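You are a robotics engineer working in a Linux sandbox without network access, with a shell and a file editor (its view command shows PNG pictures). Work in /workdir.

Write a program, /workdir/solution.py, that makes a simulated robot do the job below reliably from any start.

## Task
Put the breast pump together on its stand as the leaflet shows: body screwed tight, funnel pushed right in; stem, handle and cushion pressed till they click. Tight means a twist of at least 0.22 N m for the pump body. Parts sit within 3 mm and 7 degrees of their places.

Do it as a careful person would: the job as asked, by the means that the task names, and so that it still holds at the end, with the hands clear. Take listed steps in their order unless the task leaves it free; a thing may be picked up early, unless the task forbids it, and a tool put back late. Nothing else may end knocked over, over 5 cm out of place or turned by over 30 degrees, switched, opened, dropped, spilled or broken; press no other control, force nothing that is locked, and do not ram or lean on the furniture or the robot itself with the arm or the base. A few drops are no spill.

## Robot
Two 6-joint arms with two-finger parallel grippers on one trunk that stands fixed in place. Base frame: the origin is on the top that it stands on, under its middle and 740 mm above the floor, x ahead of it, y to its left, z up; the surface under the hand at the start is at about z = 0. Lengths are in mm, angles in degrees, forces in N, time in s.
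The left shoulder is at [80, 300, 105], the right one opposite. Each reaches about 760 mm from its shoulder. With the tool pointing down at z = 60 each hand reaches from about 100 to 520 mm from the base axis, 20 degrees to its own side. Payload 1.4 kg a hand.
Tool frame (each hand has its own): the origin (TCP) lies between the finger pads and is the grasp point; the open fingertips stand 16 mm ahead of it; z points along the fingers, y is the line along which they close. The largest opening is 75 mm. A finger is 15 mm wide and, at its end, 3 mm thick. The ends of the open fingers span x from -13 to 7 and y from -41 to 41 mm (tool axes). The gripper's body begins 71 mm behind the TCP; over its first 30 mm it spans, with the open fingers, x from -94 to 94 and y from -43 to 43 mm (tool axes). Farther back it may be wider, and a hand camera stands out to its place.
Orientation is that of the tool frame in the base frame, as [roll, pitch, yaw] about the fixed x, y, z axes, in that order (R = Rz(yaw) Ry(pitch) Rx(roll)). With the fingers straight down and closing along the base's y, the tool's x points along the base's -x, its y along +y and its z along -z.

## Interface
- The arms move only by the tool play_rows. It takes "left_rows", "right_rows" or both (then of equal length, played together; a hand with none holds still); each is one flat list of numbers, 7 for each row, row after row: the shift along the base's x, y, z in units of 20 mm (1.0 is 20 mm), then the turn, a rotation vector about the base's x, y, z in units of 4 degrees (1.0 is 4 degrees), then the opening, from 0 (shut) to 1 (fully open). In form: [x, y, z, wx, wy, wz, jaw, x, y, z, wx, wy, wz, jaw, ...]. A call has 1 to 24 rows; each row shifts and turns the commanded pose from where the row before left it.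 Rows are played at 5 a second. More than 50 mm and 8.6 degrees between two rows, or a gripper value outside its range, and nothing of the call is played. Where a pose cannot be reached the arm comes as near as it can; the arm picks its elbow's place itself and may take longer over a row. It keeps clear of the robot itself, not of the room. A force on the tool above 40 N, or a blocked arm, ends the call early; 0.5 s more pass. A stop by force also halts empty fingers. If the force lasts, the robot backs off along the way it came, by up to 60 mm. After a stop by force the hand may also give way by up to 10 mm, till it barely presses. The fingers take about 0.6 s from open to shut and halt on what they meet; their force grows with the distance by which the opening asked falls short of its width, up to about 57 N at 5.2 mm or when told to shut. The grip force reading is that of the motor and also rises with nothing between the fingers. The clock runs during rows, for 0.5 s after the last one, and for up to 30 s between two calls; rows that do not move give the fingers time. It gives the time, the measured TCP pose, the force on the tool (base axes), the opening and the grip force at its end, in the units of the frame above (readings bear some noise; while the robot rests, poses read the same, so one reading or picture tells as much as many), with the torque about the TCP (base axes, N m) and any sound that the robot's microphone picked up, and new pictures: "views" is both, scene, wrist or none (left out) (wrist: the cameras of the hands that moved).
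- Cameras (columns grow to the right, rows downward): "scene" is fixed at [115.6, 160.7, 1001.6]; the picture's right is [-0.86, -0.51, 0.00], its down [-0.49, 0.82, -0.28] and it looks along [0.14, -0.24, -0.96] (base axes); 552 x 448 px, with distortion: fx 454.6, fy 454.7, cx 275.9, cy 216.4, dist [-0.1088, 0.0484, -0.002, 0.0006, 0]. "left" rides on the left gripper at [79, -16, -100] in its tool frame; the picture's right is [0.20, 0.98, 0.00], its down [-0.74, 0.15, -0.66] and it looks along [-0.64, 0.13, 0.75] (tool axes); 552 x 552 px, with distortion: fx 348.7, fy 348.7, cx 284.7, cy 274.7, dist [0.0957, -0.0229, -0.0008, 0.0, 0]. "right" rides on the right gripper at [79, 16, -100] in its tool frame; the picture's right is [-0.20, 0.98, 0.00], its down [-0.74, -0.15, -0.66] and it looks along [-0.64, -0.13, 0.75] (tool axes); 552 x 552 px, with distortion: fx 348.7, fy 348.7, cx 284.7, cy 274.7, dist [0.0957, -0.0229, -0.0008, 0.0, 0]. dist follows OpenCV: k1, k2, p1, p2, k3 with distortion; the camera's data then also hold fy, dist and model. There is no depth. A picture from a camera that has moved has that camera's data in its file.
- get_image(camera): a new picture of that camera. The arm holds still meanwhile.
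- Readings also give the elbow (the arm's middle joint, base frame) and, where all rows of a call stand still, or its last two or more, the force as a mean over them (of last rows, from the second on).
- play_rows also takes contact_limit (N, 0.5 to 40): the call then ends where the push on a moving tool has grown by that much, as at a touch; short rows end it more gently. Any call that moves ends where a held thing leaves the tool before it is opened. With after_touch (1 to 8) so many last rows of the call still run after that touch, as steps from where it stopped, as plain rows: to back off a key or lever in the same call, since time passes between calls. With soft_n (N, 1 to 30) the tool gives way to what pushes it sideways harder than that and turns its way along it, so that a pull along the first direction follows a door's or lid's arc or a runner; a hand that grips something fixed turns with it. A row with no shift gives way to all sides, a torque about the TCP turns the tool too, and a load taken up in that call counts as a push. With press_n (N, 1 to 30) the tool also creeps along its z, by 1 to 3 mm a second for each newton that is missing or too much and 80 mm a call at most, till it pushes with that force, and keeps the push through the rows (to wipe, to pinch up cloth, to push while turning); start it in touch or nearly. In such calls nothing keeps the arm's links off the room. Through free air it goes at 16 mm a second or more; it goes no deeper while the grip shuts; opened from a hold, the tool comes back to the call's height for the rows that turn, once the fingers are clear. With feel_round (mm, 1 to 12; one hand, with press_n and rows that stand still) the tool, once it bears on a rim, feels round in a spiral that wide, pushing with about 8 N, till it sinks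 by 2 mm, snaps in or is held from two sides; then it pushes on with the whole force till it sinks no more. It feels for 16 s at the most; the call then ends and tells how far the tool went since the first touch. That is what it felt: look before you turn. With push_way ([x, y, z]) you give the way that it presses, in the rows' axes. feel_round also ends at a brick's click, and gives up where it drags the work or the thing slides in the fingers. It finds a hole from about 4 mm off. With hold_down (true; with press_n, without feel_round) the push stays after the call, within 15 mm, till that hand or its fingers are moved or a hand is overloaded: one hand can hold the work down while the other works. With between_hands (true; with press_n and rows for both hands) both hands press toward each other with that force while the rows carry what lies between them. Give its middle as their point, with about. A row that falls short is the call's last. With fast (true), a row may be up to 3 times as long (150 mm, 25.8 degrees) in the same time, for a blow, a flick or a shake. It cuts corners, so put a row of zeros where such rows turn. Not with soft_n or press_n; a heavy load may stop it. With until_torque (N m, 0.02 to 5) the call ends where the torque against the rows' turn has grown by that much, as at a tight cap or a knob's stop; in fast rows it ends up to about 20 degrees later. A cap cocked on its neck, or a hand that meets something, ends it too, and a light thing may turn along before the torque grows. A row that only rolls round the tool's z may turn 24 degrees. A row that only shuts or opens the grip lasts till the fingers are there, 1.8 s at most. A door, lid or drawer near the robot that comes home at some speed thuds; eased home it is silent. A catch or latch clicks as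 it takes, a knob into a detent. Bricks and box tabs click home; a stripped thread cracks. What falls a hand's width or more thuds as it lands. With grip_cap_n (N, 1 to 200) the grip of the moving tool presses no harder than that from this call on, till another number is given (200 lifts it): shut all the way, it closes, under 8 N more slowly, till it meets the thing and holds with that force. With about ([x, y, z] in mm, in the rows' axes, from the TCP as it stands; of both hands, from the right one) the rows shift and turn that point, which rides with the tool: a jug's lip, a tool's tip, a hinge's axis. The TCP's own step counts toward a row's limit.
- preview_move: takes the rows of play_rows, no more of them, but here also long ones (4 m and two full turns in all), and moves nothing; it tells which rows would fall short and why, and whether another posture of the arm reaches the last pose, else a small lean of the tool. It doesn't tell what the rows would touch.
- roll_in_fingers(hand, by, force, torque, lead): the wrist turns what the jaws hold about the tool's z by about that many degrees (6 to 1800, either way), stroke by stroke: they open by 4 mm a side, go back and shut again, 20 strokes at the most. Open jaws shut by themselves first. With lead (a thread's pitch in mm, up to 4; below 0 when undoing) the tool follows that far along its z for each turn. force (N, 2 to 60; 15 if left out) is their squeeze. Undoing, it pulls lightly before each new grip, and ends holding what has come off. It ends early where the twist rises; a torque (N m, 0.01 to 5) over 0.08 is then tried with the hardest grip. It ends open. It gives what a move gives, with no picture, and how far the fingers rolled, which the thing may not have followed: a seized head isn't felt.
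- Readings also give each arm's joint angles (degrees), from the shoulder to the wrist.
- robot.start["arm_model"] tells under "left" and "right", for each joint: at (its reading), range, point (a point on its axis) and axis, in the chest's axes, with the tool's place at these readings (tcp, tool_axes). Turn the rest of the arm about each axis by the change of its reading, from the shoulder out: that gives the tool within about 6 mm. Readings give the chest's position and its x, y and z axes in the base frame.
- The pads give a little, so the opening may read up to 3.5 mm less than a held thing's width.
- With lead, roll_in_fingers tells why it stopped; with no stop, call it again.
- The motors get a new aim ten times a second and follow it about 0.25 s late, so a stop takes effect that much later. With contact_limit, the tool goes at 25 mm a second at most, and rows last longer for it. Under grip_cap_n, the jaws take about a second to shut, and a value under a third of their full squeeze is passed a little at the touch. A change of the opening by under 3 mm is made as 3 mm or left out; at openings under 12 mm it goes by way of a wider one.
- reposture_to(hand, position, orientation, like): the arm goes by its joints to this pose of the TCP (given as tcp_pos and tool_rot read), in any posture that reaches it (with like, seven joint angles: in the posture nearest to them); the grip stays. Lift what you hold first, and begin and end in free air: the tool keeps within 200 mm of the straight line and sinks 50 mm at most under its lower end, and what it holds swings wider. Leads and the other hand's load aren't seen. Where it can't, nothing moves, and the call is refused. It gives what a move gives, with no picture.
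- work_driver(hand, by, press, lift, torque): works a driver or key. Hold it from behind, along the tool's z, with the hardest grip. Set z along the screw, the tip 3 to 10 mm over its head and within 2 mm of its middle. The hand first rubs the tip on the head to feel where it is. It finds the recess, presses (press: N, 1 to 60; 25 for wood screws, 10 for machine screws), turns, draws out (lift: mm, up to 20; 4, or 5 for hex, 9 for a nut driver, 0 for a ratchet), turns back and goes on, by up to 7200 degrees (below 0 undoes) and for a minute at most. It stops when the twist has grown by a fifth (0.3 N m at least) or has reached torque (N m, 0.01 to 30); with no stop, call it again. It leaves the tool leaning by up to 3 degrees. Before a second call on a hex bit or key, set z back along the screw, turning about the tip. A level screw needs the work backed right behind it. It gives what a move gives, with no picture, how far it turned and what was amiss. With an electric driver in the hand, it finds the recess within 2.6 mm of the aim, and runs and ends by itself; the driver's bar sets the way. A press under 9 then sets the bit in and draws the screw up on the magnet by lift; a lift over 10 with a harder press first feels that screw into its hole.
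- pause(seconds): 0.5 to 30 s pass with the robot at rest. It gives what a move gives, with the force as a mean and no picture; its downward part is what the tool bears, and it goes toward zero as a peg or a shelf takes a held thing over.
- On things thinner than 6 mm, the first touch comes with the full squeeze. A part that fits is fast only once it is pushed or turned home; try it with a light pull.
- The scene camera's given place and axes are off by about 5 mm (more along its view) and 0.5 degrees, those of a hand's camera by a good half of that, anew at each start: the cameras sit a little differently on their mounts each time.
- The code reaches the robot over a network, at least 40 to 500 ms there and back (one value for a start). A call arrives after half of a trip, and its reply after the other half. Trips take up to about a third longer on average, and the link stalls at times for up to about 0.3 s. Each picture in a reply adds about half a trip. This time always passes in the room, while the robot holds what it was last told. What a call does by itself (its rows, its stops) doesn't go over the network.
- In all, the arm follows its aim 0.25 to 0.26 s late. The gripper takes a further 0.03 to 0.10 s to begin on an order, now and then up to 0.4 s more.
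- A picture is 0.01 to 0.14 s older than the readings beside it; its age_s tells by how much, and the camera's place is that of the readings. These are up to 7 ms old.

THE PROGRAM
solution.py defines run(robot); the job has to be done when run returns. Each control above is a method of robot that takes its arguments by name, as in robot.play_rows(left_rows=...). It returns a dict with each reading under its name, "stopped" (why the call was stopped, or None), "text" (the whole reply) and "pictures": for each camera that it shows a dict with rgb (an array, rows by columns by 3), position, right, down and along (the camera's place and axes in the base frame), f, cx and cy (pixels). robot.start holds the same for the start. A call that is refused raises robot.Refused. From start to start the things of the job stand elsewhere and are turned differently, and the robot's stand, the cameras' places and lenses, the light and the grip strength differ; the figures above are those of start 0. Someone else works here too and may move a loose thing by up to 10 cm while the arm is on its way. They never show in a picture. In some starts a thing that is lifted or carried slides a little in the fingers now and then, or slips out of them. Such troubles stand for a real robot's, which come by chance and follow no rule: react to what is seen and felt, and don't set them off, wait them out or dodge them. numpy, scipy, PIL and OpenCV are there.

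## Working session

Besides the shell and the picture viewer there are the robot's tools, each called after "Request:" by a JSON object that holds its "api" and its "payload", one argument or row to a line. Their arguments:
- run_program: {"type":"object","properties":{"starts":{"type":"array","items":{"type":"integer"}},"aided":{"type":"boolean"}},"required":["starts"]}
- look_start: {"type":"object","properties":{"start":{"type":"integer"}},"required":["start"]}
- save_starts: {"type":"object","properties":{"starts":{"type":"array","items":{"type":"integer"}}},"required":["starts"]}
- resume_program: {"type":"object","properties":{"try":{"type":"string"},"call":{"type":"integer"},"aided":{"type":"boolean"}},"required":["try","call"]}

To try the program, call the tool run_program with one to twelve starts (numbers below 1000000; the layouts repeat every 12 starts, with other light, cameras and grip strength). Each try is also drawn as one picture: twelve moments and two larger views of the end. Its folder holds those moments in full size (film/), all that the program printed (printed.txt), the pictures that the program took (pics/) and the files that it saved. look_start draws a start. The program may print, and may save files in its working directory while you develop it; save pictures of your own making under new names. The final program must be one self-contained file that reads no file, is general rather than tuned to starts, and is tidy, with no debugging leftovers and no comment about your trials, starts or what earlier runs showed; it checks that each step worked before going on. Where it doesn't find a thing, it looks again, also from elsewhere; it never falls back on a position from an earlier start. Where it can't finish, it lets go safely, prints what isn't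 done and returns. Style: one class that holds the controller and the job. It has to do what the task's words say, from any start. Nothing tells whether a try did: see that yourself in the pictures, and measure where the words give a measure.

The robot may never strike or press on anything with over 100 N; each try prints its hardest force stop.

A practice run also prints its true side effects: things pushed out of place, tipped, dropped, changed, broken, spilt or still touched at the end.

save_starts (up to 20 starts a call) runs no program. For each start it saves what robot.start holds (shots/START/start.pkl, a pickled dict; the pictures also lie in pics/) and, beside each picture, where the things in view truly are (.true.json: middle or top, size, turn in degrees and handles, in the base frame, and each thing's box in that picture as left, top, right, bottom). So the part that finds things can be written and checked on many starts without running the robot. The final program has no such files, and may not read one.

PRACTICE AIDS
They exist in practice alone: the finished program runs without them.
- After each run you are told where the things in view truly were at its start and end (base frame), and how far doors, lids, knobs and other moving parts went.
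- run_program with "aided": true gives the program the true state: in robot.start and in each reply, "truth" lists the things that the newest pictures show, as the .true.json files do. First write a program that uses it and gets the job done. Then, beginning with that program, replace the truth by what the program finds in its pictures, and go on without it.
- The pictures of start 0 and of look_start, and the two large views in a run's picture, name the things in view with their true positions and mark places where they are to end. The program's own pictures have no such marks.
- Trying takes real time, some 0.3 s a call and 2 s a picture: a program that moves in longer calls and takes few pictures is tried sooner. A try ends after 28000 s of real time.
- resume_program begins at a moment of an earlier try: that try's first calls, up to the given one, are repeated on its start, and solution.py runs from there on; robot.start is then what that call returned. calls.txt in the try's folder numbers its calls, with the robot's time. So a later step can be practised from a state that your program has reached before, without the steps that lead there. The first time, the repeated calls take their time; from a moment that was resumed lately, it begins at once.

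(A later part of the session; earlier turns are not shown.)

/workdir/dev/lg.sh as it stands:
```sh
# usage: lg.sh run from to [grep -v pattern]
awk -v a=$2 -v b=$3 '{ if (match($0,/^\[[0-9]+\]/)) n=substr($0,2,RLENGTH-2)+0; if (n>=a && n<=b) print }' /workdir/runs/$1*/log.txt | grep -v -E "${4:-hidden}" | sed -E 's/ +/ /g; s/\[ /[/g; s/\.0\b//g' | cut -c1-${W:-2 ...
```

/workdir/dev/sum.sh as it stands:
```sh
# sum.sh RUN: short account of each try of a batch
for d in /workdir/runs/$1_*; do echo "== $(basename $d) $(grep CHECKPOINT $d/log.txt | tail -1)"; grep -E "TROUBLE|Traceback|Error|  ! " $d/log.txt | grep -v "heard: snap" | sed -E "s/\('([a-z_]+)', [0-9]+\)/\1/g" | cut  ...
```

Request:
{"api": "run_program", "payload": {
  "starts": [80,81,82,83,84,85,86,87,88,89,90,91],
  "aided": true
}}

```text
start 80: the program ran to its end; ended at 1051 s after 618 calls; force stops 0; side effects: none; picture: runs/058_start80/film.png
truly, at the start (base frame, mm): pump stand middle [305.0, -36.0, 12.0], turned 102.0 degrees; milk collecting bottle middle [394.0, 177.0, 52.0], turned -95.0 degrees; duckbill valve middle [255.0, 197.0, 23.0], turned -141.0 degrees; pump diaphragm middle [316.0, -190.0, 15.0], turned 88.0 degrees; pump funnel middle [381.0, -298.0, 39.0], turned -101.0 degrees; pump body middle [394.0, 283.0, 51.0], turned -95.0 degrees; pull stem middle [294.0, -339.0, 21.0], turned -101.0 degrees; pump handle middle [429.0, -381.0, 56.0], turned -101.0 degrees; funnel cushion middle [348.0, -395.0, 19.0], turned -101.0 degrees; blue drying tray middle [366.0, -348.0, 53.0], turned -101.0 degrees; grey drying tray middle [345.0, 242.0, 16.0], turned -95.0 degrees; folded blue t-shirt middle [594.0, 344.0, 30.0], turned 91.0 degrees; folded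 grey t-shirt middle [598.0, 351.0, 10.0], turned 89.0 degrees; yellow whale t-shirt middle [604.0, -447.0, 33.0], its own corners (two of the hem, then the upper outer ends) [[692.0, -412.0, 13.0], [610.0, -407.0, 2.0], [527.0, -379.0, 4.0], [639.0, -539.0, 1.0]], the middle of its top edge [523.0, -485.0, 6.0], 21% lying open; breast pump leaflet middle [621.0, -84.0, 133.0], turned -86.0 degrees
truly, at the end (base frame, mm): pump stand middle [309.0, -23.0, 12.0], turned 7.0 degrees; milk collecting bottle middle [309.0, -23.0, 53.0], turned -159.0 degrees; pump funnel middle [279.0, -66.0, 164.0], turned -35.0 degrees; pump body middle [303.0, -32.0, 136.0], turned 55.0 degrees; pull stem middle [309.0, -23.0, 202.0], turned -42.0 degrees; pump handle middle [321.0, -5.0, 145.0], turned 55.0 degrees; funnel cushion middle [265.0, -87.0, 180.0], turned -27.0 degrees; blue drying tray middle [366.0, -350.0, 53.0], turned -101.0 degrees; grey drying tray middle [345.0, 242.0, 16.0], turned -95.0 degrees; folded blue t-shirt middle [594.0, 344.0, 30.0], turned 91.0 degrees; folded grey t-shirt middle [598.0, 351.0, 10.0], turned 89.0 degrees; yellow whale t-shirt middle [604.0, -447.0, 33.0], its own corners (two of the hem, then the upper outer ends) [[692.0, -412.0, 13.0], [610.0, -407.0, 2.0], [527.0, -379.0, 4.0], [639.0, -539.0, 1.0]], the middle of its top edge [523.0, -485.0, 6.0], 21% lying open
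trouble: the left arm cannot reach that far
trouble: the valve cannot be brought to its place in this grip

start 81: the program ran to its end; ended at 938 s after 545 calls; force stops 0; side effects: none; picture: runs/058_start81/film.png
truly, at the start (base frame, mm): pump stand middle [313.0, -48.0, 12.0], turned 99.0 degrees; milk collecting bottle middle [351.0, 212.0, 52.0], turned -93.0 degrees; duckbill valve middle [239.0, 199.0, 23.0], turned -120.0 degrees; pump diaphragm middle [162.0, -169.0, 15.0], turned -110.0 degrees; pump funnel middle [313.0, -217.0, 39.0], turned -91.0 degrees; pump body middle [346.0, 318.0, 51.0], turned -93.0 degrees; pull stem middle [235.0, -273.0, 21.0], turned -91.0 degrees; pump handle middle [375.0, -290.0, 56.0], turned -91.0 degrees; funnel cushion middle [299.0, -319.0, 19.0], turned -91.0 degrees; grey drying tray middle [299.0, 275.0, 16.0], turned -93.0 degrees; blue drying tray middle [307.0, -269.0, 53.0], turned -91.0 degrees; folded blue t-shirt middle [544.0, 394.0, 30.0], turned 91.0 degrees; folded grey t-shirt middle [548.0, 401.0, 10.0], turned 89.0 degrees; yellow whale t-shirt middle [554.0, -397.0, 33.0], its own corners (two of the hem, then the upper outer ends) [[642.0, -362.0, 13.0], [560.0, -357.0, 2.0], [477.0, -329.0, 4.0], [589.0, -489.0, 1.0]], the middle of its top edge [473.0, -435.0, 6.0], 21% lying open; breast pump leaflet middle [579.0, -39.0, 133.0], turned -93.0 degrees
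truly, at the end (base frame, mm): pump stand middle [313.0, -47.0, 12.0], turned 99.0 degrees; milk collecting bottle middle [313.0, -46.0, 53.0], turned 166.0 degrees; pump funnel middle [283.0, -89.0, 164.0], turned -68.0 degrees; pump body middle [307.0, -55.0, 136.0], turned 54.0 degrees; pull stem middle [314.0, -46.0, 202.0], turned -69.0 degrees; pump handle middle [326.0, -29.0, 145.0], turned 55.0 degrees; funnel cushion middle [268.0, -110.0, 180.0], turned -36.0 degrees; grey drying tray middle [299.0, 275.0, 16.0], turned -93.0 degrees; blue drying tray middle [308.0, -271.0, 53.0], turned -91.0 degrees; folded blue t-shirt middle [544.0, 394.0, 30.0], turned 91.0 degrees; yellow whale t-shirt middle [554.0, -397.0, 33.0], its own corners (two of the hem, then the upper outer ends) [[642.0, -362.0, 13.0], [560.0, -357.0, 2.0], [477.0, -329.0, 4.0], [589.0, -489.0, 1.0]], the middle of its top edge [473.0, -435.0, 6.0], 21% lying open; folded grey t-shirt middle [548.0, 401.0, 10.0], turned 89.0 degrees
trouble: the valve does not show in the fingers
trouble: the valve does not show in the fingers

start 82: the program ran to its end; ended at 1042 s after 542 calls; force stops 0; side effects: none; picture: runs/058_start82/film.png
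truly, at the start (base frame, mm): pump stand middle [397.0, 180.0, 12.0], turned 132.0 degrees; milk collecting bottle middle [394.0, 379.0, 52.0], turned -91.0 degrees; duckbill valve middle [311.0, 335.0, 17.0], turned 177.0 degrees; pump diaphragm middle [206.0, -13.0, 15.0], turned 102.0 degrees; pump funnel middle [355.0, -68.0, 39.0], turned -90.0 degrees; pump body middle [386.0, 485.0, 51.0], turned -91.0 degrees; pull stem middle [278.0, -125.0, 21.0], turned -90.0 degrees; pump handle middle [418.0, -140.0, 56.0], turned -90.0 degrees; funnel cushion middle [342.0, -170.0, 19.0], turned -90.0 degrees; grey drying tray middle [340.0, 440.0, 16.0], turned -91.0 degrees; blue drying tray middle [350.0, -120.0, 53.0], turned -90.0 degrees; yellow whale t-shirt middle [604.0, -247.0, 33.0], its own corners (two of the hem, then the upper outer ends) [[692.0, -212.0, 13.0], [610.0, -207.0, 2.0], [527.0, -179.0, 4.0], [639.0, -339.0, 1.0]], the middle of its top edge [523.0, -285.0, 6.0], 21% lying open; breast pump leaflet middle [636.0, 131.0, 133.0], turned -88.0 degrees; folded blue t-shirt middle [594.0, 544.0, 30.0], turned 91.0 degrees; folded grey t-shirt middle [598.0, 551.0, 10.0], turned 89.0 degrees
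truly, at the end (base frame, mm): pump stand middle [397.0, 183.0, 12.0], turned 131.0 degrees; milk collecting bottle middle [397.0, 184.0, 53.0], turned 154.0 degrees; pump funnel middle [370.0, 139.0, 164.0], turned -67.0 degrees; pump body middle [392.0, 175.0, 136.0], turned 59.0 degrees; pull stem middle [397.0, 184.0, 202.0], turned -34.0 degrees; pump handle middle [408.0, 202.0, 145.0], turned 59.0 degrees; funnel cushion middle [356.0, 118.0, 180.0], turned -174.0 degrees; grey drying tray middle [340.0, 440.0, 16.0], turned -91.0 degrees; blue drying tray middle [351.0, -119.0, 53.0], turned -90.0 degrees; yellow whale t-shirt middle [604.0, -247.0, 33.0], its own corners (two of the hem, then the upper outer ends) [[692.0, -212.0, 13.0], [610.0, -207.0, 2.0], [527.0, -179.0, 4.0], [639.0, -339.0, 1.0]], the middle of its top edge [523.0, -285.0, 6.0], 21% lying open

start 83: the program ran to its end; ended at 894 s after 605 calls; force stops 0; side effects: none; picture: runs/058_start83/film.png
truly, at the start (base frame, mm): pump stand middle [415.0, 212.0, 12.0], turned 157.0 degrees; milk collecting bottle middle [405.0, 380.0, 52.0], turned -90.0 degrees; duckbill valve middle [299.0, 247.0, 19.0], turned -48.0 degrees; pump diaphragm middle [218.0, -12.0, 15.0], turned -143.0 degrees; pump funnel middle [359.0, -121.0, 39.0], turned -82.0 degrees; pump body middle [395.0, 485.0, 51.0], turned -90.0 degrees; pull stem middle [291.0, -188.0, 21.0], turned -82.0 degrees; pump handle middle [431.0, -184.0, 56.0], turned -82.0 degrees; funnel cushion middle [360.0, -224.0, 19.0], turned -82.0 degrees; blue drying tray middle [361.0, -173.0, 53.0], turned -82.0 degrees; grey drying tray middle [350.0, 440.0, 16.0], turned -90.0 degrees; yellow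 whale t-shirt middle [604.0, -247.0, 33.0], its own corners (two of the hem, then the upper outer ends) [[692.0, -212.0, 13.0], [610.0, -207.0, 2.0], [527.0, -179.0, 4.0], [639.0, -339.0, 1.0]], the middle of its top edge [523.0, -285.0, 6.0], 21% lying open; breast pump leaflet middle [622.0, 123.0, 133.0], turned -94.0 degrees; folded blue t-shirt middle [594.0, 544.0, 30.0], turned 91.0 degrees; folded grey t-shirt middle [598.0, 551.0, 10.0], turned 89.0 degrees
truly, at the end (base frame, mm): pump stand middle [416.0, 217.0, 12.0], turned 156.0 degrees; milk collecting bottle middle [415.0, 218.0, 53.0], turned 157.0 degrees; pump funnel middle [396.0, 169.0, 164.0], turned -37.0 degrees; pump body middle [412.0, 208.0, 136.0], turned 69.0 degrees; pull stem middle [416.0, 218.0, 202.0], turned -26.0 degrees; pump handle middle [423.0, 238.0, 145.0], turned 70.0 degrees; funnel cushion middle [386.0, 146.0, 180.0], turned -63.0 degrees; grey drying tray middle [350.0, 440.0, 16.0], turned -90.0 degrees; blue drying tray middle [361.0, -175.0, 53.0], turned -82.0 degrees; yellow whale t-shirt middle [604.0, -247.0, 33.0], its own corners (two of the hem, then the upper outer ends) [[692.0, -212.0, 13.0], [610.0, -207.0, 2.0], [527.0, -179.0, 4.0], [639.0, -339.0, 1.0]], the middle of its top edge [523.0, -285.0, 6.0], 21% lying open

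start 84: the program ran to its end; ended at 810 s after 515 calls; force stops 0; side effects: none; picture: runs/058_start84/film.png
truly, at the start (base frame, mm): pump stand middle [407.0, -47.0, 12.0], turned -99.0 degrees; milk collecting bottle middle [405.0, 180.0, 52.0], turned -90.0 degrees; duckbill valve middle [316.0, 194.0, 23.0], turned -164.0 degrees; pump diaphragm middle [294.0, -163.0, 15.0], turned -10.0 degrees; pump funnel middle [354.0, -282.0, 39.0], turned -91.0 degrees; pump body middle [395.0, 285.0, 51.0], turned -90.0 degrees; pull stem middle [276.0, -338.0, 21.0], turned -91.0 degrees; pump handle middle [415.0, -355.0, 56.0], turned -91.0 degrees; funnel cushion middle [339.0, -384.0, 19.0], turned -91.0 degrees; blue drying tray middle [348.0, -334.0, 53.0], turned -91.0 degrees; grey drying tray middle [350.0, 240.0, 16.0], turned -90.0 degrees; folded blue t-shirt middle [594.0, 344.0, 30.0], turned 91.0 degrees; folded grey t-shirt middle [598.0, 351.0, 10.0], turned 89.0 degrees; yellow whale t-shirt middle [604.0, -447.0, 33.0], its own corners (two of the hem, then the upper outer ends) [[692.0, -412.0, 13.0], [610.0, -407.0, 2.0], [527.0, -379.0, 4.0], [639.0, -539.0, 1.0]], the middle of its top edge [523.0, -485.0, 6.0], 21% lying open; breast pump leaflet middle [621.0, 5.0, 133.0], turned -87.0 degrees
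truly, at the end (base frame, mm): pump stand middle [406.0, -44.0, 12.0], turned -99.0 degrees; milk collecting bottle middle [407.0, -44.0, 53.0], turned 109.0 degrees; pump funnel middle [374.0, -85.0, 164.0], turned -40.0 degrees; pump body middle [400.0, -52.0, 136.0], turned 53.0 degrees; pull stem middle [406.0, -43.0, 202.0], turned -34.0 degrees; pump handle middle [419.0, -26.0, 145.0], turned 56.0 degrees; funnel cushion middle [359.0, -105.0, 180.0], turned -156.0 degrees; blue drying tray middle [349.0, -335.0, 53.0], turned -91.0 degrees; grey drying tray middle [350.0, 240.0, 16.0], turned -90.0 degrees; folded blue t-shirt middle [594.0, 344.0, 30.0], turned 91.0 degrees; folded grey t-shirt middle [598.0, 351.0, 10.0], turned 89.0 degrees; yellow whale t-shirt middle [604.0, -447.0, 33.0], its own corners (two of the hem, then the upper outer ends) [[692.0, -412.0, 13.0], [610.0, -407.0, 2.0], [527.0, -379.0, 4.0], [639.0, -539.0, 1.0]], the middle of its top edge [523.0, -485.0, 6.0], 21% lying open

start 85: the program ran to its end; ended at 760 s after 499 calls; force stops 0; side effects: none; picture: runs/058_start85/film.png
truly, at the start (base frame, mm): pump stand middle [341.0, -38.0, 12.0], turned 69.0 degrees; milk collecting bottle middle [404.0, 177.0, 52.0], turned -92.0 degrees; duckbill valve middle [335.0, 228.0, 23.0], turned 166.0 degrees; pump diaphragm middle [244.0, -186.0, 15.0], turned 170.0 degrees; pump funnel middle [356.0, -290.0, 39.0], turned -91.0 degrees; pump body middle [397.0, 283.0, 51.0], turned -92.0 degrees; pull stem middle [278.0, -345.0, 21.0], turned -91.0 degrees; pump handle middle [417.0, -363.0, 56.0], turned -91.0 degrees; funnel cushion middle [341.0, -391.0, 19.0], turned -91.0 degrees; blue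 drying tray middle [350.0, -341.0, 53.0], turned -91.0 degrees; grey drying tray middle [351.0, 238.0, 16.0], turned -92.0 degrees; folded blue t-shirt middle [594.0, 344.0, 30.0], turned 91.0 degrees; folded grey t-shirt middle [598.0, 351.0, 10.0], turned 89.0 degrees; yellow whale t-shirt middle [604.0, -447.0, 33.0], its own corners (two of the hem, then the upper outer ends) [[692.0, -412.0, 13.0], [610.0, -407.0, 2.0], [527.0, -379.0, 4.0], [639.0, -539.0, 1.0]], the middle of its top edge [523.0, -485.0, 6.0], 21% lying open; breast pump leaflet middle [616.0, -56.0, 133.0], turned -93.0 degrees
truly, at the end (base frame, mm): pump stand middle [341.0, -35.0, 12.0], turned 67.0 degrees; milk collecting bottle middle [342.0, -34.0, 53.0], turned 92.0 degrees; pump funnel middle [309.0, -75.0, 164.0], turned -40.0 degrees; pump body middle [335.0, -42.0, 136.0], turned 52.0 degrees; pull stem middle [341.0, -34.0, 202.0], turned -36.0 degrees; pump handle middle [355.0, -17.0, 145.0], turned 53.0 degrees; funnel cushion middle [294.0, -95.0, 180.0], turned -135.0 degrees; blue drying tray middle [351.0, -342.0, 53.0], turned -91.0 degrees; grey drying tray middle [351.0, 238.0, 16.0], turned -92.0 degrees; folded blue t-shirt middle [594.0, 344.0, 30.0], turned 91.0 degrees; folded grey t-shirt middle [598.0, 351.0, 10.0], turned 89.0 degrees; yellow whale t-shirt middle [604.0, -447.0, 33.0], its own corners (two of the hem, then the upper outer ends) [[692.0, -412.0, 13.0], [610.0, -407.0, 2.0], [527.0, -379.0, 4.0], [639.0, -539.0, 1.0]], the middle of its top edge [523.0, -485.0, 6.0], 21% lying open

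start 86: the program ran to its end; ended at 892 s after 551 calls; force stops 0; side effects: none; picture: runs/058_start86/film.png
truly, at the start (base frame, mm): pump stand middle [357.0, -36.0, 12.0], turned 11.0 degrees; milk collecting bottle middle [342.0, 235.0, 52.0], turned -93.0 degrees; pump diaphragm middle [222.0, -118.0, 15.0], turned 139.0 degrees; pump funnel middle [320.0, -228.0, 39.0], turned -91.0 degrees; pump body middle [337.0, 341.0, 51.0], turned -93.0 degrees; pull stem middle [242.0, -284.0, 21.0], turned -91.0 degrees; pump handle middle [382.0, -301.0, 56.0], turned -91.0 degrees; funnel cushion middle [306.0, -330.0, 19.0], turned -91.0 degrees; blue drying tray middle [314.0, -280.0, 53.0], turned -91.0 degrees; grey drying tray middle [290.0, 298.0, 16.0], turned -93.0 degrees; folded blue t-shirt middle [544.0, 394.0, 30.0], turned 91.0 degrees; yellow whale t-shirt middle [554.0, -397.0, 33.0], its own corners (two of the hem, then the upper outer ends) [[642.0, -362.0, 13.0], [560.0, -357.0, 2.0], [477.0, -329.0, 4.0], [589.0, -489.0, 1.0]], the middle of its top edge [473.0, -435.0, 6.0], 21% lying open; folded grey t-shirt middle [548.0, 401.0, 10.0], turned 89.0 degrees; breast pump leaflet middle [583.0, -30.0, 133.0], turned -87.0 degrees; blue spares tray middle [355.0, 470.0, -274.0], turned -90.0 degrees
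truly, at the end (base frame, mm): pump stand middle [356.0, -32.0, 12.0], turned 12.0 degrees; pump funnel middle [324.0, -74.0, 164.0], turned -74.0 degrees; pump body middle [350.0, -40.0, 136.0], turned 53.0 degrees; pull stem middle [356.0, -32.0, 202.0], turned -68.0 degrees; pump handle middle [369.0, -14.0, 145.0], turned 53.0 degrees; funnel cushion middle [309.0, -94.0, 180.0], turned -98.0 degrees; grey drying tray middle [290.0, 298.0, 16.0], turned -93.0 degrees; blue drying tray middle [316.0, -281.0, 53.0], turned -90.0 degrees; folded blue t-shirt middle [544.0, 394.0, 30.0], turned 91.0 degrees; yellow whale t-shirt middle [554.0, -397.0, 33.0], its own corners (two of the hem, then the upper outer ends) [[642.0, -362.0, 13.0], [560.0, -357.0, 2.0], [477.0, -329.0, 4.0], [589.0, -489.0, 1.0]], the middle of its top edge [473.0, -435.0, 6.0], 21% lying open; folded grey t-shirt middle [548.0, 401.0, 10.0], turned 89.0 degrees

start 87: the program ran to its end; ended at 939 s after 495 calls; force stops 0; side effects: none; picture: runs/058_start87/film.png
truly, at the start (base frame, mm): pump stand middle [223.0, -57.0, 12.0], turned -46.0 degrees; milk collecting bottle middle [305.0, 180.0, 52.0], turned -90.0 degrees; duckbill valve middle [126.0, 105.0, 19.0], turned -170.0 degrees; pump diaphragm middle [234.0, -170.0, 15.0], turned -67.0 degrees; pump funnel middle [255.0, -318.0, 39.0], turned -80.0 degrees; pump body middle [295.0, 285.0, 51.0], turned -90.0 degrees; pull stem middle [189.0, -387.0, 21.0], turned -80.0 degrees; pump handle middle [329.0, -379.0, 56.0], turned -80.0 degrees; funnel cushion middle [259.0, -421.0, 19.0], turned -80.0 degrees; folded blue t-shirt middle [494.0, 344.0, 30.0], turned 91.0 degrees; folded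 grey t-shirt middle [498.0, 351.0, 10.0], turned 89.0 degrees; blue drying tray middle [259.0, -370.0, 53.0], turned -80.0 degrees; grey drying tray middle [250.0, 240.0, 16.0], turned -90.0 degrees; yellow whale t-shirt middle [504.0, -447.0, 33.0], its own corners (two of the hem, then the upper outer ends) [[592.0, -412.0, 13.0], [510.0, -407.0, 2.0], [427.0, -379.0, 4.0], [539.0, -539.0, 1.0]], the middle of its top edge [423.0, -485.0, 6.0], 21% lying open; breast pump leaflet middle [527.0, -29.0, 133.0], turned -85.0 degrees
truly, at the end (base frame, mm): pump stand middle [224.0, -56.0, 12.0], turned -47.0 degrees; milk collecting bottle middle [224.0, -55.0, 53.0], turned 157.0 degrees; pump funnel middle [213.0, -107.0, 164.0], turned -27.0 degrees; pump body middle [222.0, -65.0, 136.0], turned 79.0 degrees; pull stem middle [224.0, -55.0, 202.0], turned 37.0 degrees; pump handle middle [228.0, -34.0, 145.0], turned 79.0 degrees; funnel cushion middle [208.0, -131.0, 180.0], turned -132.0 degrees; blue drying tray middle [260.0, -373.0, 53.0], turned -80.0 degrees; grey drying tray middle [250.0, 240.0, 16.0], turned -90.0 degrees; folded blue t-shirt middle [494.0, 344.0, 30.0], turned 91.0 degrees; yellow whale t-shirt middle [504.0, -447.0, 33.0], its own corners (two of the hem, then the upper outer ends) [[592.0, -412.0, 13.0], [510.0, -407.0, 2.0], [427.0, -379.0, 4.0], [539.0, -539.0, 1.0]], the middle of its top edge [423.0, -485.0, 6.0], 21% lying open; folded grey t-shirt middle [498.0, 351.0, 10.0], turned 89.0 degrees

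start 88: the program ran to its end; ended at 1068 s after 650 calls; force stops 0; side effects: none; picture: runs/058_start88/film.png
truly, at the start (base frame, mm): pump stand middle [298.0, 152.0, 12.0], turned -156.0 degrees; milk collecting bottle middle [344.0, 362.0, 52.0], turned -95.0 degrees; duckbill valve middle [219.0, 373.0, 23.0], turned 88.0 degrees; pump diaphragm middle [160.0, 18.0, 15.0], turned -94.0 degrees; pump funnel middle [317.0, -90.0, 39.0], turned -95.0 degrees; pump body middle [342.0, 468.0, 51.0], turned -95.0 degrees; pull stem middle [236.0, -141.0, 21.0], turned -95.0 degrees; pump handle middle [374.0, -167.0, 56.0], turned -95.0 degrees; funnel cushion middle [296.0, -191.0, 19.0], turned -95.0 degrees; yellow whale t-shirt middle [554.0, -247.0, 33.0], its own corners (two of the hem, then the upper outer ends) [[642.0, -212.0, 13.0], [560.0, -207.0, 2.0], [477.0, -179.0, 4.0], [589.0, -339.0, 1.0]], the middle of its top edge [473.0, -285.0, 6.0], 21% lying open; grey drying tray middle [294.0, 427.0, 16.0], turned -95.0 degrees; blue drying tray middle [308.0, -142.0, 53.0], turned -95.0 degrees; breast pump leaflet middle [566.0, 153.0, 133.0], turned -95.0 degrees; folded blue t-shirt middle [544.0, 544.0, 30.0], turned 91.0 degrees; folded grey t-shirt middle [548.0, 551.0, 10.0], turned 89.0 degrees
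truly, at the end (base frame, mm): pump stand middle [297.0, 155.0, 12.0], turned -156.0 degrees; milk collecting bottle middle [297.0, 155.0, 53.0], turned 156.0 degrees; pump funnel middle [276.0, 107.0, 164.0], turned -59.0 degrees; pump body middle [293.0, 145.0, 136.0], turned 67.0 degrees; pull stem middle [297.0, 155.0, 202.0], turned -46.0 degrees; pump handle middle [306.0, 175.0, 145.0], turned 67.0 degrees; funnel cushion middle [266.0, 84.0, 180.0], turned -153.0 degrees; grey drying tray middle [294.0, 427.0, 16.0], turned -95.0 degrees; blue drying tray middle [309.0, -141.0, 53.0], turned -95.0 degrees; yellow whale t-shirt middle [554.0, -247.0, 33.0], its own corners (two of the hem, then the upper outer ends) [[642.0, -212.0, 13.0], [560.0, -207.0, 2.0], [477.0, -179.0, 4.0], [589.0, -339.0, 1.0]], the middle of its top edge [473.0, -285.0, 6.0], 21% lying open; breast pump leaflet middle [566.0, 153.0, 133.0], turned -95.0 degrees; folded blue t-shirt middle [544.0, 544.0, 30.0], turned 91.0 degrees; folded grey t-shirt middle [548.0, 551.0, 10.0], turned 89.0 degrees
trouble: the body is not home
trouble: the body is not home
trouble: the body is not home

start 89: the program ran to its end; ended at 833 s after 486 calls; force stops 0; side effects: none; picture: runs/058_start89/film.png
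truly, at the start (base frame, mm): pump stand middle [390.0, -48.0, 12.0], turned -74.0 degrees; milk collecting bottle middle [405.0, 180.0, 52.0], turned -90.0 degrees; duckbill valve middle [291.0, 150.0, 23.0], turned 12.0 degrees; pump diaphragm middle [314.0, -174.0, 15.0], turned -55.0 degrees; pump funnel middle [357.0, -300.0, 39.0], turned -84.0 degrees; pump body middle [395.0, 285.0, 51.0], turned -90.0 degrees; pull stem middle [286.0, -364.0, 21.0], turned -84.0 degrees; pump handle middle [427.0, -365.0, 56.0], turned -84.0 degrees; funnel cushion middle [354.0, -403.0, 19.0], turned -84.0 degrees; blue drying tray middle [357.0, -352.0, 53.0], turned -84.0 degrees; grey drying tray middle [350.0, 240.0, 16.0], turned -90.0 degrees; folded blue t-shirt middle [594.0, 344.0, 30.0], turned 91.0 degrees; folded grey t-shirt middle [598.0, 351.0, 10.0], turned 89.0 degrees; yellow whale t-shirt middle [604.0, -447.0, 33.0], its own corners (two of the hem, then the upper outer ends) [[692.0, -412.0, 13.0], [610.0, -407.0, 2.0], [527.0, -379.0, 4.0], [639.0, -539.0, 1.0]], the middle of its top edge [523.0, -485.0, 6.0], 21% lying open; breast pump leaflet middle [607.0, -82.0, 133.0], turned -90.0 degrees
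truly, at the end (base frame, mm): pump stand middle [391.0, -45.0, 12.0], turned -75.0 degrees; milk collecting bottle middle [391.0, -44.0, 53.0], turned 127.0 degrees; pump funnel middle [365.0, -90.0, 164.0], turned -32.0 degrees; pump body middle [386.0, -54.0, 136.0], turned 61.0 degrees; pull stem middle [391.0, -44.0, 202.0], turned -28.0 degrees; pump handle middle [401.0, -25.0, 145.0], turned 61.0 degrees; funnel cushion middle [352.0, -112.0, 180.0], turned -144.0 degrees; blue drying tray middle [358.0, -355.0, 53.0], turned -84.0 degrees; grey drying tray middle [350.0, 240.0, 16.0], turned -90.0 degrees; folded blue t-shirt middle [594.0, 344.0, 30.0], turned 91.0 degrees; folded grey t-shirt middle [598.0, 351.0, 10.0], turned 89.0 degrees; yellow whale t-shirt middle [604.0, -447.0, 33.0], its own corners (two of the hem, then the upper outer ends) [[692.0, -412.0, 13.0], [610.0, -407.0, 2.0], [527.0, -379.0, 4.0], [639.0, -539.0, 1.0]], the middle of its top edge [523.0, -485.0, 6.0], 21% lying open

start 90: the program ran to its end; ended at 1047 s after 532 calls; force stops 0; side effects: none; picture: runs/058_start90/film.png
truly, at the start (base frame, mm): pump stand middle [307.0, 202.0, 12.0], turned -31.0 degrees; milk collecting bottle middle [305.0, 430.0, 52.0], turned -90.0 degrees; duckbill valve middle [102.0, 475.0, 19.0], turned -125.0 degrees; pump diaphragm middle [111.0, 12.0, 15.0], turned -24.0 degrees; pump funnel middle [268.0, -32.0, 39.0], turned -87.0 degrees; pump body middle [295.0, 535.0, 51.0], turned -90.0 degrees; pull stem middle [193.0, -93.0, 21.0], turned -87.0 degrees; pump handle middle [334.0, -101.0, 56.0], turned -87.0 degrees; funnel cushion middle [259.0, -135.0, 19.0], turned -87.0 degrees; breast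 pump leaflet middle [538.0, 221.0, 133.0], turned -91.0 degrees; yellow whale t-shirt middle [504.0, -197.0, 33.0], its own corners (two of the hem, then the upper outer ends) [[592.0, -162.0, 13.0], [510.0, -157.0, 2.0], [427.0, -129.0, 4.0], [539.0, -289.0, 1.0]], the middle of its top edge [423.0, -235.0, 6.0], 21% lying open; blue drying tray middle [265.0, -85.0, 53.0], turned -87.0 degrees; grey drying tray middle [250.0, 490.0, 16.0], turned -90.0 degrees; folded blue t-shirt middle [494.0, 594.0, 30.0], turned 91.0 degrees; folded grey t-shirt middle [498.0, 601.0, 10.0], turned 89.0 degrees
truly, at the end (base frame, mm): pump stand middle [308.0, 202.0, 12.0], turned -32.0 degrees; milk collecting bottle middle [308.0, 201.0, 53.0], turned 24.0 degrees; pump funnel middle [278.0, 244.0, 164.0], turned 20.0 degrees; pump body middle [302.0, 210.0, 136.0], turned -54.0 degrees; pull stem middle [308.0, 201.0, 202.0], turned -39.0 degrees; pump handle middle [321.0, 184.0, 145.0], turned -55.0 degrees; funnel cushion middle [263.0, 265.0, 180.0], turned -167.0 degrees; grey drying tray middle [250.0, 490.0, 16.0], turned -90.0 degrees; blue drying tray middle [265.0, -85.0, 53.0], turned -87.0 degrees; breast pump leaflet middle [538.0, 221.0, 133.0], turned -91.0 degrees; yellow whale t-shirt middle [504.0, -197.0, 33.0], its own corners (two of the hem, then the upper outer ends) [[592.0, -162.0, 13.0], [510.0, -157.0, 2.0], [427.0, -129.0, 4.0], [539.0, -289.0, 1.0]], the middle of its top edge [423.0, -235.0, 6.0], 21% lying open; folded blue t-shirt middle [494.0, 594.0, 30.0], turned 91.0 degrees; folded grey t-shirt middle [498.0, 601.0, 10.0], turned 89.0 degrees
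trouble: the cushion cannot be brought to its place in this grip

start 91: the program ran to its end; ended at 785 s after 509 calls; force stops 0; side effects: none; picture: runs/058_start91/film.png
truly, at the start (base frame, mm): pump stand middle [265.0, 183.0, 12.0], turned 89.0 degrees; milk collecting bottle middle [305.0, 380.0, 52.0], turned -90.0 degrees; duckbill valve middle [240.0, 286.0, 19.0], turned 160.0 degrees; pump diaphragm middle [149.0, 33.0, 15.0], turned 55.0 degrees; pump funnel middle [260.0, -105.0, 39.0], turned -91.0 degrees; pump body middle [295.0, 485.0, 51.0], turned -90.0 degrees; pull stem middle [181.0, -160.0, 21.0], turned -91.0 degrees; pump handle middle [321.0, -178.0, 56.0], turned -91.0 degrees; funnel cushion middle [244.0, -207.0, 19.0], turned -91.0 degrees; breast pump leaflet middle [523.0, 211.0, 133.0], turned -92.0 degrees; yellow whale t-shirt middle [504.0, -247.0, 33.0], its own corners (two of the hem, then the upper outer ends) [[592.0, -212.0, 13.0], [510.0, -207.0, 2.0], [427.0, -179.0, 4.0], [539.0, -339.0, 1.0]], the middle of its top edge [423.0, -285.0, 6.0], 21% lying open; blue drying tray middle [253.0, -157.0, 53.0], turned -91.0 degrees; grey drying tray middle [250.0, 440.0, 16.0], turned -90.0 degrees; folded blue t-shirt middle [494.0, 544.0, 30.0], turned 91.0 degrees; folded grey t-shirt middle [498.0, 551.0, 10.0], turned 89.0 degrees
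truly, at the end (base frame, mm): pump stand middle [265.0, 184.0, 12.0], turned 89.0 degrees; milk collecting bottle middle [265.0, 184.0, 53.0], turned 161.0 degrees; pump funnel middle [245.0, 136.0, 164.0], turned -54.0 degrees; pump body middle [261.0, 175.0, 136.0], turned 67.0 degrees; pull stem middle [265.0, 184.0, 202.0], turned -34.0 degrees; pump handle middle [274.0, 204.0, 145.0], turned 67.0 degrees; funnel cushion middle [235.0, 113.0, 180.0], turned -55.0 degrees; grey drying tray middle [250.0, 440.0, 16.0], turned -90.0 degrees; blue drying tray middle [253.0, -158.0, 53.0], turned -91.0 degrees; breast pump leaflet middle [523.0, 211.0, 133.0], turned -92.0 degrees; yellow whale t-shirt middle [504.0, -247.0, 33.0], its own corners (two of the hem, then the upper outer ends) [[592.0, -212.0, 13.0], [510.0, -207.0, 2.0], [427.0, -179.0, 4.0], [539.0, -339.0, 1.0]], the middle of its top edge [423.0, -285.0, 6.0], 21% lying open; folded blue t-shirt middle [494.0, 544.0, 30.0], turned 91.0 degrees; folded grey t-shirt middle [498.0, 551.0, 10.0], turned 89.0 degrees
trouble: the body is not home
```

```bash
cd /workdir; sh dev/sum.sh 058; for d in runs/058_*; do grep TRUE $d/log.txt | tail -1 | sed -E 's/\.0\b//g; s/  +/ /g' | cut -c1-330; done
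```

```text
== 058_start80 [617] CHECKPOINT straighten cpu 89
[100] TROUBLE the left arm cannot reach that far [mount, put_in, insert, settle, follow]
[109] TROUBLE the valve cannot be brought to its place in this grip [mount, put_in, insert]
F12 F16 F8 twist 0.44 at 19.0 
== 058_start81 [544] CHECKPOINT straighten cpu 92
[59] TROUBLE the valve does not show in the fingers [mount, put_in, insert]
[73] TROUBLE the valve does not show in the fingers [mount, put_in, insert]
F12 F19 F12 twist 0.37 at 5.0 
== 058_start82 [541] CHECKPOINT straighten cpu 82
F12 F19 F12 twist 0.20 at 19.0 twist 0.36 at 6.0 
== 058_start83 [604] CHECKPOINT straighten cpu 87
F12 F22 F16 twist 0.23 at 19.0 twist 0.41 at 11.0 
== 058_start84 [514] CHECKPOINT straighten cpu 80
F16 F16 F22 twist 0.39 at 4.0 
== 058_start85 [498] CHECKPOINT straighten cpu 77
F16 F19 F22 twist 0.37 at 8.0 
== 058_start86 [550] CHECKPOINT straighten cpu 89
F8 F16 F22 twist 0.36 at 19.0 twist 0.39 at 3.0 
== 058_start87 [494] CHECKPOINT straighten cpu 80
F12 F19 F12 twist 0.38 at 10.0 
== 058_start88 [649] CHECKPOINT straighten cpu 107
[113] TROUBLE the body is not home [mount]
[161] TROUBLE the body is not home [mount]
[208] TROUBLE the body is not home [mount]
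F19 F19 F12 twist 0.46 at 8.0 
== 058_start89 [485] CHECKPOINT straighten cpu 78
F16 F16 F19 twist 0.41 at 3.0 
== 058_start90 [531] CHECKPOINT straighten cpu 88
[449] TROUBLE the cushion cannot be brought to its place in this grip [mount, put_in, insert]
F16 F19 F12 twist 0.39 at 4.0 
== 058_start91 [508] CHECKPOINT straighten cpu 76
[96] TROUBLE the body is not home [mount]
F16 F16 F19 twist 0.38 at 13.0 
[617] TRUE stand [309, -23, 12] t0 y7 | bottle [309, -23, 53] t0 y-159 | body [303, -32, 136] t0 y55 | stem [309, -23, 202] t0 y-42 | handle [321, -5, 145] t0 y55 | funnel [279, -66, 164] t58 y-35 | cushion [265, -87, 180] t58 y-27 |
[544] TRUE stand [313, -47, 12] t0 y99 | bottle [313, -46, 53] t0 y166 | body [307, -55, 136] t0 y54 | stem [314, -46, 202] t0 y-69 | handle [326, -29, 145] t0 y55 | funnel [283, -89, 164] t58 y-68 | cushion [268, -110, 180] t58 y-36 |
[541] TRUE stand [397, 183, 12] t0 y131 | bottle [397, 184, 53] t0 y154 | body [392, 175, 136] t0 y59 | stem [397, 184, 202] t0 y-34 | handle [408, 202, 145] t0 y59 | funnel [370, 139, 164] t58 y-67 | cushion [356, 118, 180] t58 y-174 |
[604] TRUE stand [416, 217, 12] t0 y156 | bottle [415, 218, 53] t0 y157 | body [412, 208, 136] t0 y69 | stem [416, 218, 202] t0 y-26 | handle [423, 238, 145] t0 y70 | funnel [396, 169, 164] t58 y-37 | cushion [386, 146, 180] t58 y-63 |
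[514] TRUE stand [406, -44, 12] t0 y-99 | bottle [407, -44, 53] t0 y109 | body [400, -52, 136] t0 y53 | stem [406, -43, 202] t0 y-34 | handle [419, -26, 145] t0 y56 | funnel [374, -85, 164] t58 y-40 | cushion [359, -105, 180] t58 y-156 |
[498] TRUE stand [341, -35, 12] t0 y67 | bottle [342, -34, 53] t0 y92 | body [335, -42, 136] t0 y52 | stem [341, -34, 202] t0 y-36 | handle [355, -17, 145] t0 y53 | funnel [309, -75, 164] t58 y-40 | cushion [294, -95, 180] t58 y-135 |
[550] TRUE stand [356, -32, 12] t0 y12 | bottle [356, -32, 53] t0 y164 | body [350, -40, 136] t0 y53 | stem [356, -32, 202] t0 y-68 | handle [369, -14, 145] t0 y53 | funnel [324, -74, 164] t58 y-74 | cushion [309, -94, 180] t58 y-98 |
[494] TRUE stand [224, -56, 12] t0 y-47 | bottle [224, -55, 53] t0 y157 | body [222, -65, 136] t0 y79 | stem [224, -55, 202] t0 y37 | handle [228, -34, 145] t0 y79 | funnel [213, -107, 164] t58 y-27 | cushion [208, -131, 180] t58 y-132 |
[649] TRUE stand [297, 155, 12] t0 y-156 | bottle [297, 155, 53] t0 y156 | body [293, 145, 136] t0 y67 | stem [297, 155, 202] t0 y-46 | handle [306, 175, 145] t0 y67 | funnel [276, 107, 164] t58 y-59 | cushion [266, 84, 180] t58 y-153 |
[485] TRUE stand [391, -45, 12] t0 y-75 | bottle [391, -44, 53] t0 y127 | body [386, -54, 136] t0 y61 | stem [391, -44, 202] t0 y-28 | handle [401, -25, 145] t0 y61 | funnel [365, -90, 164] t58 y-32 | cushion [352, -112, 180] t58 y-144 |
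[531] TRUE stand [308, 202, 12] t0 y-32 | bottle [308, 201, 53] t0 y24 | body [302, 210, 136] t0 y-54 | stem [308, 201, 202] t0 y-39 | handle [321, 184, 145] t0 y-55 | funnel [278, 244, 164] t58 y20 | cushion [263, 265, 180] t58 y-167 |
[508] TRUE stand [265, 184, 12] t0 y89 | bottle [265, 184, 53] t0 y161 | body [261, 175, 136] t0 y67 | stem [265, 184, 202] t0 y-34 | handle [274, 204, 145] t0 y67 | funnel [245, 136, 164] t58 y-54 | cushion [235, 113, 180] t58 y-55 |
```

```bash
cd /workdir; grep -E "TRUE|STROKE" runs/058_start80/log.txt | sed -E 's/\.0\b//g; s/  +/ /g' | cut -c1-130; W=150 sh dev/lg.sh 058_start80 20 112 'hidden|find'
```

```text
[36] TRUE stand [305, -36, 12] t0 y102 | bottle [306, -36, 53] t0 y-110 |
[141] TRUE stand [305, -36, 12] t0 y102 | bottle [309, -38, 55] t6 y-108 | valve [313, -42, 97] t6 y-176 |
[196] TRUE stand [305, -35, 12] t0 y102 | bottle [308, -39, 55] t6 y-108 | body [323, -47, 143] t6 y178 |
[212] STROKE left -129
[227] STROKE left -129
[241] STROKE right -129
[258] STROKE right -129
[271] STROKE right -99
[287] STROKE right -129
[301] STROKE right -139
[341] STROKE right -16 twist 0.44 at 19
[363] TRUE stand [308, -23, 12] t0 y7 | bottle [308, -23, 53] t0 y143 | body [297, -23, 136] t0 y-3 |
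[374] STROKE right 60
[378] TRUE stand [308, -23, 12] t0 y7 | bottle [308, -24, 53] t0 y-157 | body [303, -32, 136] t0 y57 |
[414] TRUE stand [308, -23, 12] t0 y7 | bottle [308, -24, 53] t0 y-157 | body [303, -32, 136] t0 y57 | diaphragm [309, -24, 182] t
[453] TRUE stand [308, -23, 12] t0 y7 | bottle [309, -23, 53] t0 y-157 | body [303, -32, 136] t0 y57 | diaphragm [309, -23, 182] t
[497] TRUE stand [308, -23, 12] t0 y7 | bottle [309, -24, 53] t0 y-157 | body [303, -32, 136] t0 y58 | stem [309, -24, 201] t0 y-4
[550] TRUE stand [308, -23, 12] t0 y7 | bottle [309, -23, 53] t0 y-157 | body [303, -31, 136] t0 y57 | stem [308, -23, 201] t0 y-4
[612] TRUE stand [309, -23, 12] t0 y7 | bottle [309, -23, 53] t0 y-159 | body [303, -32, 136] t0 y55 | stem [309, -23, 202] t0 y-4
[617] TRUE stand [309, -23, 12] t0 y7 | bottle [309, -23, 53] t0 y-159 | body [303, -32, 136] t0 y55 | stem [309, -23, 202] t0 y-4
[23] right stand q0.73 s0.62 sur7 [-0.3 -0.1 -0.9 -1.6 0.8 0.9] d168 r-1.2 e[4.7 -1.4 0.3] t0
[23] right bottle q0.62 s0.92 sur1 [-0.1 0.1 2. -0.4 -0.3 -0. ] d135 r0.1 e[1.4 -0.4 0.9] t1
[24] left stand q0.77 s0.82 sur0 [0.1 -0.1 -0.8 -0.3 0.2 0.3] d214 r-0.3 e[3.4 -1.5 0.3] t0
[24] left bottle q0.74 s0.80 sur4 [-1. -0.2 1.4 1.4 0.5 -0.3] d213 r1.7 e[1.4 -0.3 0.8] t1
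[30] right stand q0.73 s0.69 sur1 [-0.2 0. -0.1 -0.4 -0.1 0.6] d160 r-0.6 e[3.4 -1.9 0.3] t0
[30] right bottle q0.60 s0.76 sur6 [0.3 0.1 -0.2 1.5 -0.8 0. ] d135 r-1.8 e[1.9 -0.6 0.4] t1
[31] left stand q0.78 s0.74 sur0 [0. -0.3 -0.1 0. -0.4 0.1] d214 r0.3 e[3.4 -1.6 0.4] t0
[31] left bottle q0.74 s0.52 sur3 [-0.6 -0.3 1.4 1.3 0.2 0. ] d211 r1.2 e[1.8 -0.6 0.3] t1
[31] in bottle 11 [1.1 10. 0.1] F [-1.3 -1.6 0.2] gap 47
[32] in bottle 0 [1. -0.4 0.1] F [-0.2 -1.1 1.9] gap 47
[35] right bottle q0.66 s0.77 sur2 [-0.3 -0.6 0. 1. 1.6 0.4] d152 r0.5 e[1.5 -0.4 -0. ] t0
[35] PLACE bottle [True] [0.9 0.1 0.5] true [306, -36, 53] z[5, 101] t0 y-110 err [2.6 -1.1 0.4] t0.6 y-106
[36] TRUE stand [305, -36, 12] t0 y102 | bottle [306, -36, 53] t0 y-110 |
[36] CHECKPOINT mount bottle cpu 13
[37] scene stand q0.68 s0.37 sur0 [0.2 0.1 0. 0.3 -0.4 0.1] d1048 r0.1 e[3.1 -1.5 0.3] t0
[37] scene grey tray q0.58 s0.69 sur7 [0. -0.2 -0.3 2.8 2.8 -8.6] d1029 r8.9 e[1.3 -0.7 -0.2] t0
[37] scene blue tray q0.58 s0.52 sur1 [-0.2 -0.6 -0.5 0.5 -0.6 -0.4] d1180 r0.3 e[3.7 3.1 0. ] t0
[40] FOUND valve left 0.72 [256.6 199.7 3.6] true [255, 197, 23] z[4, 41] t0 y-141 err [1.6 2.7 -0.9] t0.2 y0
[40] GRASP valve left cost 0.8 lean 14 
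[42] left valve q0.76 s1.00 sur2 [0.5 -0.4 0.3 0.7 -0.6 -2.3] d171 r2.3 e[1.6 2.7 -0.9] t0
[45] left valve q0.61 s0.95 sur3 [0.3 0. 0.8 1. -1.2 -1.5] d146 r2 e[0.9 2. -1.1] t0
[49] gap 11.1
[51] left valve q0.53 s0.79 sur10 [-0.9 -0.8 -0.1 -2.5 1.1 0. ] d143 r-2.3 e[3.2 0.5 -0.6] t7
[53] left stand q0.61 s0.54 sur1 [-0.1 -0.2 -0.1 -0.3 1.3 1.3] d251 r-1.6 e[1.8 -1.1 0.7] t0
[53] left bottle q0.68 s0.81 sur2 [-0.5 -0.5 -0.4 -0.8 -0.2 1. ] d207 r-1.1 e[1. -0.6 0.9] t0
[53] left valve q0.54 s0.78 sur3 [-1.3 -1.6 1. -0.2 -0.2 0.8] d142 r-1.3 e[2.5 1.8 0.2] t9
[55] right bottle q0.51 s0.63 sur7 [-0.6 -0.7 -0.2 0.1 2.6 0.5] d219 r2.6 e[1.6 -0.5 0.8] t0
[55] right valve q0.41 s0.86 sur1 [-0.1 -0.2 -0.3 0.7 -0.5 0. ] d222 r-0 e[2.5 1.9 0.1] t9
[55] right valve q0.49 s0.86 sur1 [-3.8 -6.1 -0.1 2.9 -1.8 1.7] d222 r0.4 e[2.5 1.9 0.1] t9
[60] left stand q0.59 s0.58 sur2 [-0.1 -0.3 -0.1 -0.5 -0.3 0.9] d239 r-0.9 e[1.4 -1.3 0.8] t0
[60] left bottle q0.67 s0.77 sur1 [-0.1 0. -0.3 -0.1 -0.4 0.9] d196 r-0.9 e[1.3 -0.5 0.6] t0
[60] left valve q0.50 s0.78 sur2 [-0.7 -1.1 1.2 -0.1 0. 0.6] d142 r-0.8 e[2.6 1.1 -0.5] t8
[61] right bottle q0.50 s0.63 sur2 [-0.3 -0.7 0.5 -0.3 0.9 -0. ] d219 r1.5 e[1.3 -0.6 0.7] t0
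[61] right valve q0.33 s0.86 sur0 [0.2 0.2 -0. 0.2 -0.1 0.2] d222 r0.1 e[2.6 1.2 -0.6] t8
[61] right valve q0.59 s0.87 sur2 [-5.3 -6.5 -0.1 2.6 -2.5 1.2] d222 r-0.1 e[2.6 1.2 -0.6] t8
[65] left stand q0.66 s0.68 sur9 [-1. 0.4 -0.3 -2.1 0.6 1.9] d232 r-2.5 e[1.2 -1.4 0.8] t0
[65] left bottle q0.66 s0.67 sur1 [-0.1 -0. 0.2 0.1 -0.1 1. ] d188 r-0.9 e[0.5 -0.4 0.7] t0
[65] left valve q0.61 s0.80 sur1 [-0.5 1.1 -1.2 -0.6 -0.2 0. ] d141 r-0.1 e[1.8 0. 1.1] t1
[66] right bottle q0.46 s0.63 sur1 [-0.3 -0.3 0.1 -0.4 0.7 -0.2] d219 r1.2 e[0.6 -0.8 0.8] t0
[66] right bottle q0.56 s0.60 sur18 [-4.5 -4.8 0.1 1. -0.4 2.8] d219 r4.7 e[0.6 -0.8 0.8] t0
[66] right valve q0.64 s0.86 sur1 [-0.3 -0.4 0. 0.4 -0.1 -0.4] d219 r0.1 e[1.6 -0.3 0.7] t1
[66] in valve 16 [13.4 11.3 7. ] F [2.1 -4.4 1.4] gap 11.1
[67] in valve 0 [1.4 3.9 0.2] F [2.6 -1.6 8.9] gap 11.1
[77] left bottle q0.49 s0.87 sur18 [5. 4.5 0.3 0.2 -2.4 -0.4] d188 r-0.8 e[6.9 2.7 1.3] t0
[77] left valve q0.57 s0.76 sur1 [0.4 0. 0. 0.3 0.2 0.4] d142 r-0.1 e[-0.2 0.2 -0.2] t7
[78] right bottle q0.47 s0.65 sur6 [-0.9 -0.5 0.2 -0. 1.5 0.5] d218 r1.9 e[0.2 0.6 2.2] t0
[78] right bottle q0.57 s0.65 sur4 [-2.4 -1.8 0.4 -0.3 2. 0.1] d218 r4.3 e[0.2 0.6 2.2] t0
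[78] right valve q0.46 s0.87 sur1 [0.4 0. -0. 0.4 -0. -0.5] d242 r0 e[0.1 0.1 -0. ] t7
[78] right valve q0.56 s0.87 sur0 [0.1 -1.7 0.1 1.9 -0.2 -0.7] d242 r0.4 e[0.1 0.1 -0. ] t7
[87] left stand q0.61 s0.65 sur9 [-0.9 0.5 -0.3 -1.3 2.4 0.1] d236 r-1 e[-0.9 -1.9 0.8] t0
[87] left bottle q0.61 s0.79 sur11 [2.4 2.4 0.2 -0.4 -0.3 -2.2] d190 r1.5 e[2.5 1.7 2.3] t0
[87] left valve q0.50 s0.76 sur1 [-0.2 -0.2 1.7 0.7 -0.3 0.3] d143 r0.2 e[-0.2 2.2 -2.8] t15
[88] right bottle q0.39 s0.64 sur7 [-0.8 0.1 -0.1 0.6 1.6 -0.4] d217 r1.3 e[-0.3 1.4 2.6] t0
[88] right bottle q0.54 s0.65 sur8 [-2.3 -1.6 -0.6 0. 2.6 -1. ] d217 r4.4 e[-0.3 1.4 2.6] t0
[88] right valve q0.26 s0.86 sur0 [0.1 0.4 -0. 0.2 -0.2 0.1] d228 r0.1 e[0.6 1.8 -2.5] t15
[88] right valve q0.43 s0.85 sur1 [-3.8 -6.6 -0. 4.4 -2.5 0.8] d228 r0.4 e[0.6 1.8 -2.5] t15
[88] in valve 16 [7.6 18.5 2.3] F [-4. 6.2 -1.1] gap 11.1
[89] in valve 0 [10.4 3.2 2.1] F [2.2 -2.2 7.1] gap 11.3
[99] left bottle q0.63 s0.82 sur20 [-4.4 2.6 -0.1 -1.2 0.1 1.7] d184 r0.3 e[-2.1 2.4 0.1] t7
[99] left valve q0.50 s0.77 sur1 [-0.5 -0.5 0.1 -0.1 -0.2 0.6] d143 r-0.6 e[0.7 1.1 -1.6] t15
[100] right bottle q0.45 s0.64 sur6 [-1. 0.1 -1.1 -1.7 0.7 0.7] d221 r2.2 e[1.3 -0.1 -0.2] t7
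[100] right bottle q0.57 s0.63 sur4 [-3.8 -2.3 -0.3 -1.1 -0.1 0.8] d221 r4.6 e[1.3 -0.1 -0.2] t7
[100] right valve q0.28 s0.86 sur1 [-0.4 0.1 -0.2 0.2 -0.5 0.2] d231 r-0 e[0.7 1.1 -1.5] t15
[100] right valve q0.58 s0.86 sur2 [-3.5 -8.3 0.2 4.5 -1.5 1.8] d231 r1.1 e[0.7 1.1 -1.5] t15
[100] TROUBLE the left arm cannot reach that far [('mount', 1913), ('put_in', 1872), ('insert', 1606), ('settle', 958), ('follow', 935)]
[103] scene stand q0.67 s0.66 sur1 [0.1 0.1 0. 1.2 -0.8 0. ] d1047 r0.4 e[-0.6 -0.2 0.8] t0
[103] scene grey tray q0.52 s0.91 sur1 [0.3 -0.4 -0.7 0.3 0.4 -2.3] d1029 r2.3 e[-0.6 -0.6 0.1] t0
[103] scene blue tray q0.57 s0.95 sur1 [-0.5 -0.9 -0.5 0.6 -0.2 -0.6] d1180 r0.7 e[1.6 3.1 0. ] t0
[105] left grey tray q0.50 s0.54 sur11 [-1.5 -0.6 -1.3 -1. -2.9 -3.4] d238 r0.9 e[-0.6 -0.6 0.1] t0
[105] left valve q0.60 s0.77 sur2 [-0.2 -0.3 -2.5 -0.5 -0.1 0.6] d143 r-0.9 e[1.2 0. -1.9] t2
[109] TROUBLE the valve cannot be brought to its place in this grip [('mount', 1913), ('put_in', 1872), ('insert', 1585)]
[111] scene stand q0.68 s0.66 sur1 [0.1 0. 0.1 0.9 -0.5 0.4] d1048 r-0 e[-1.9 -0.2 1.1] t0
[111] scene grey tray q0.52 s0.91 sur1 [0.3 -0.3 0.5 0.5 0.4 -1.4] d1031 r1.4 e[-3.1 0.4 -0.7] t0
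[111] scene blue tray q0.56 s0.95 sur1 [-0.5 -0.9 -0.6 0.4 -0.5 -0. ] d1181 r-0 e[1.3 3.2 0. ] t0
```

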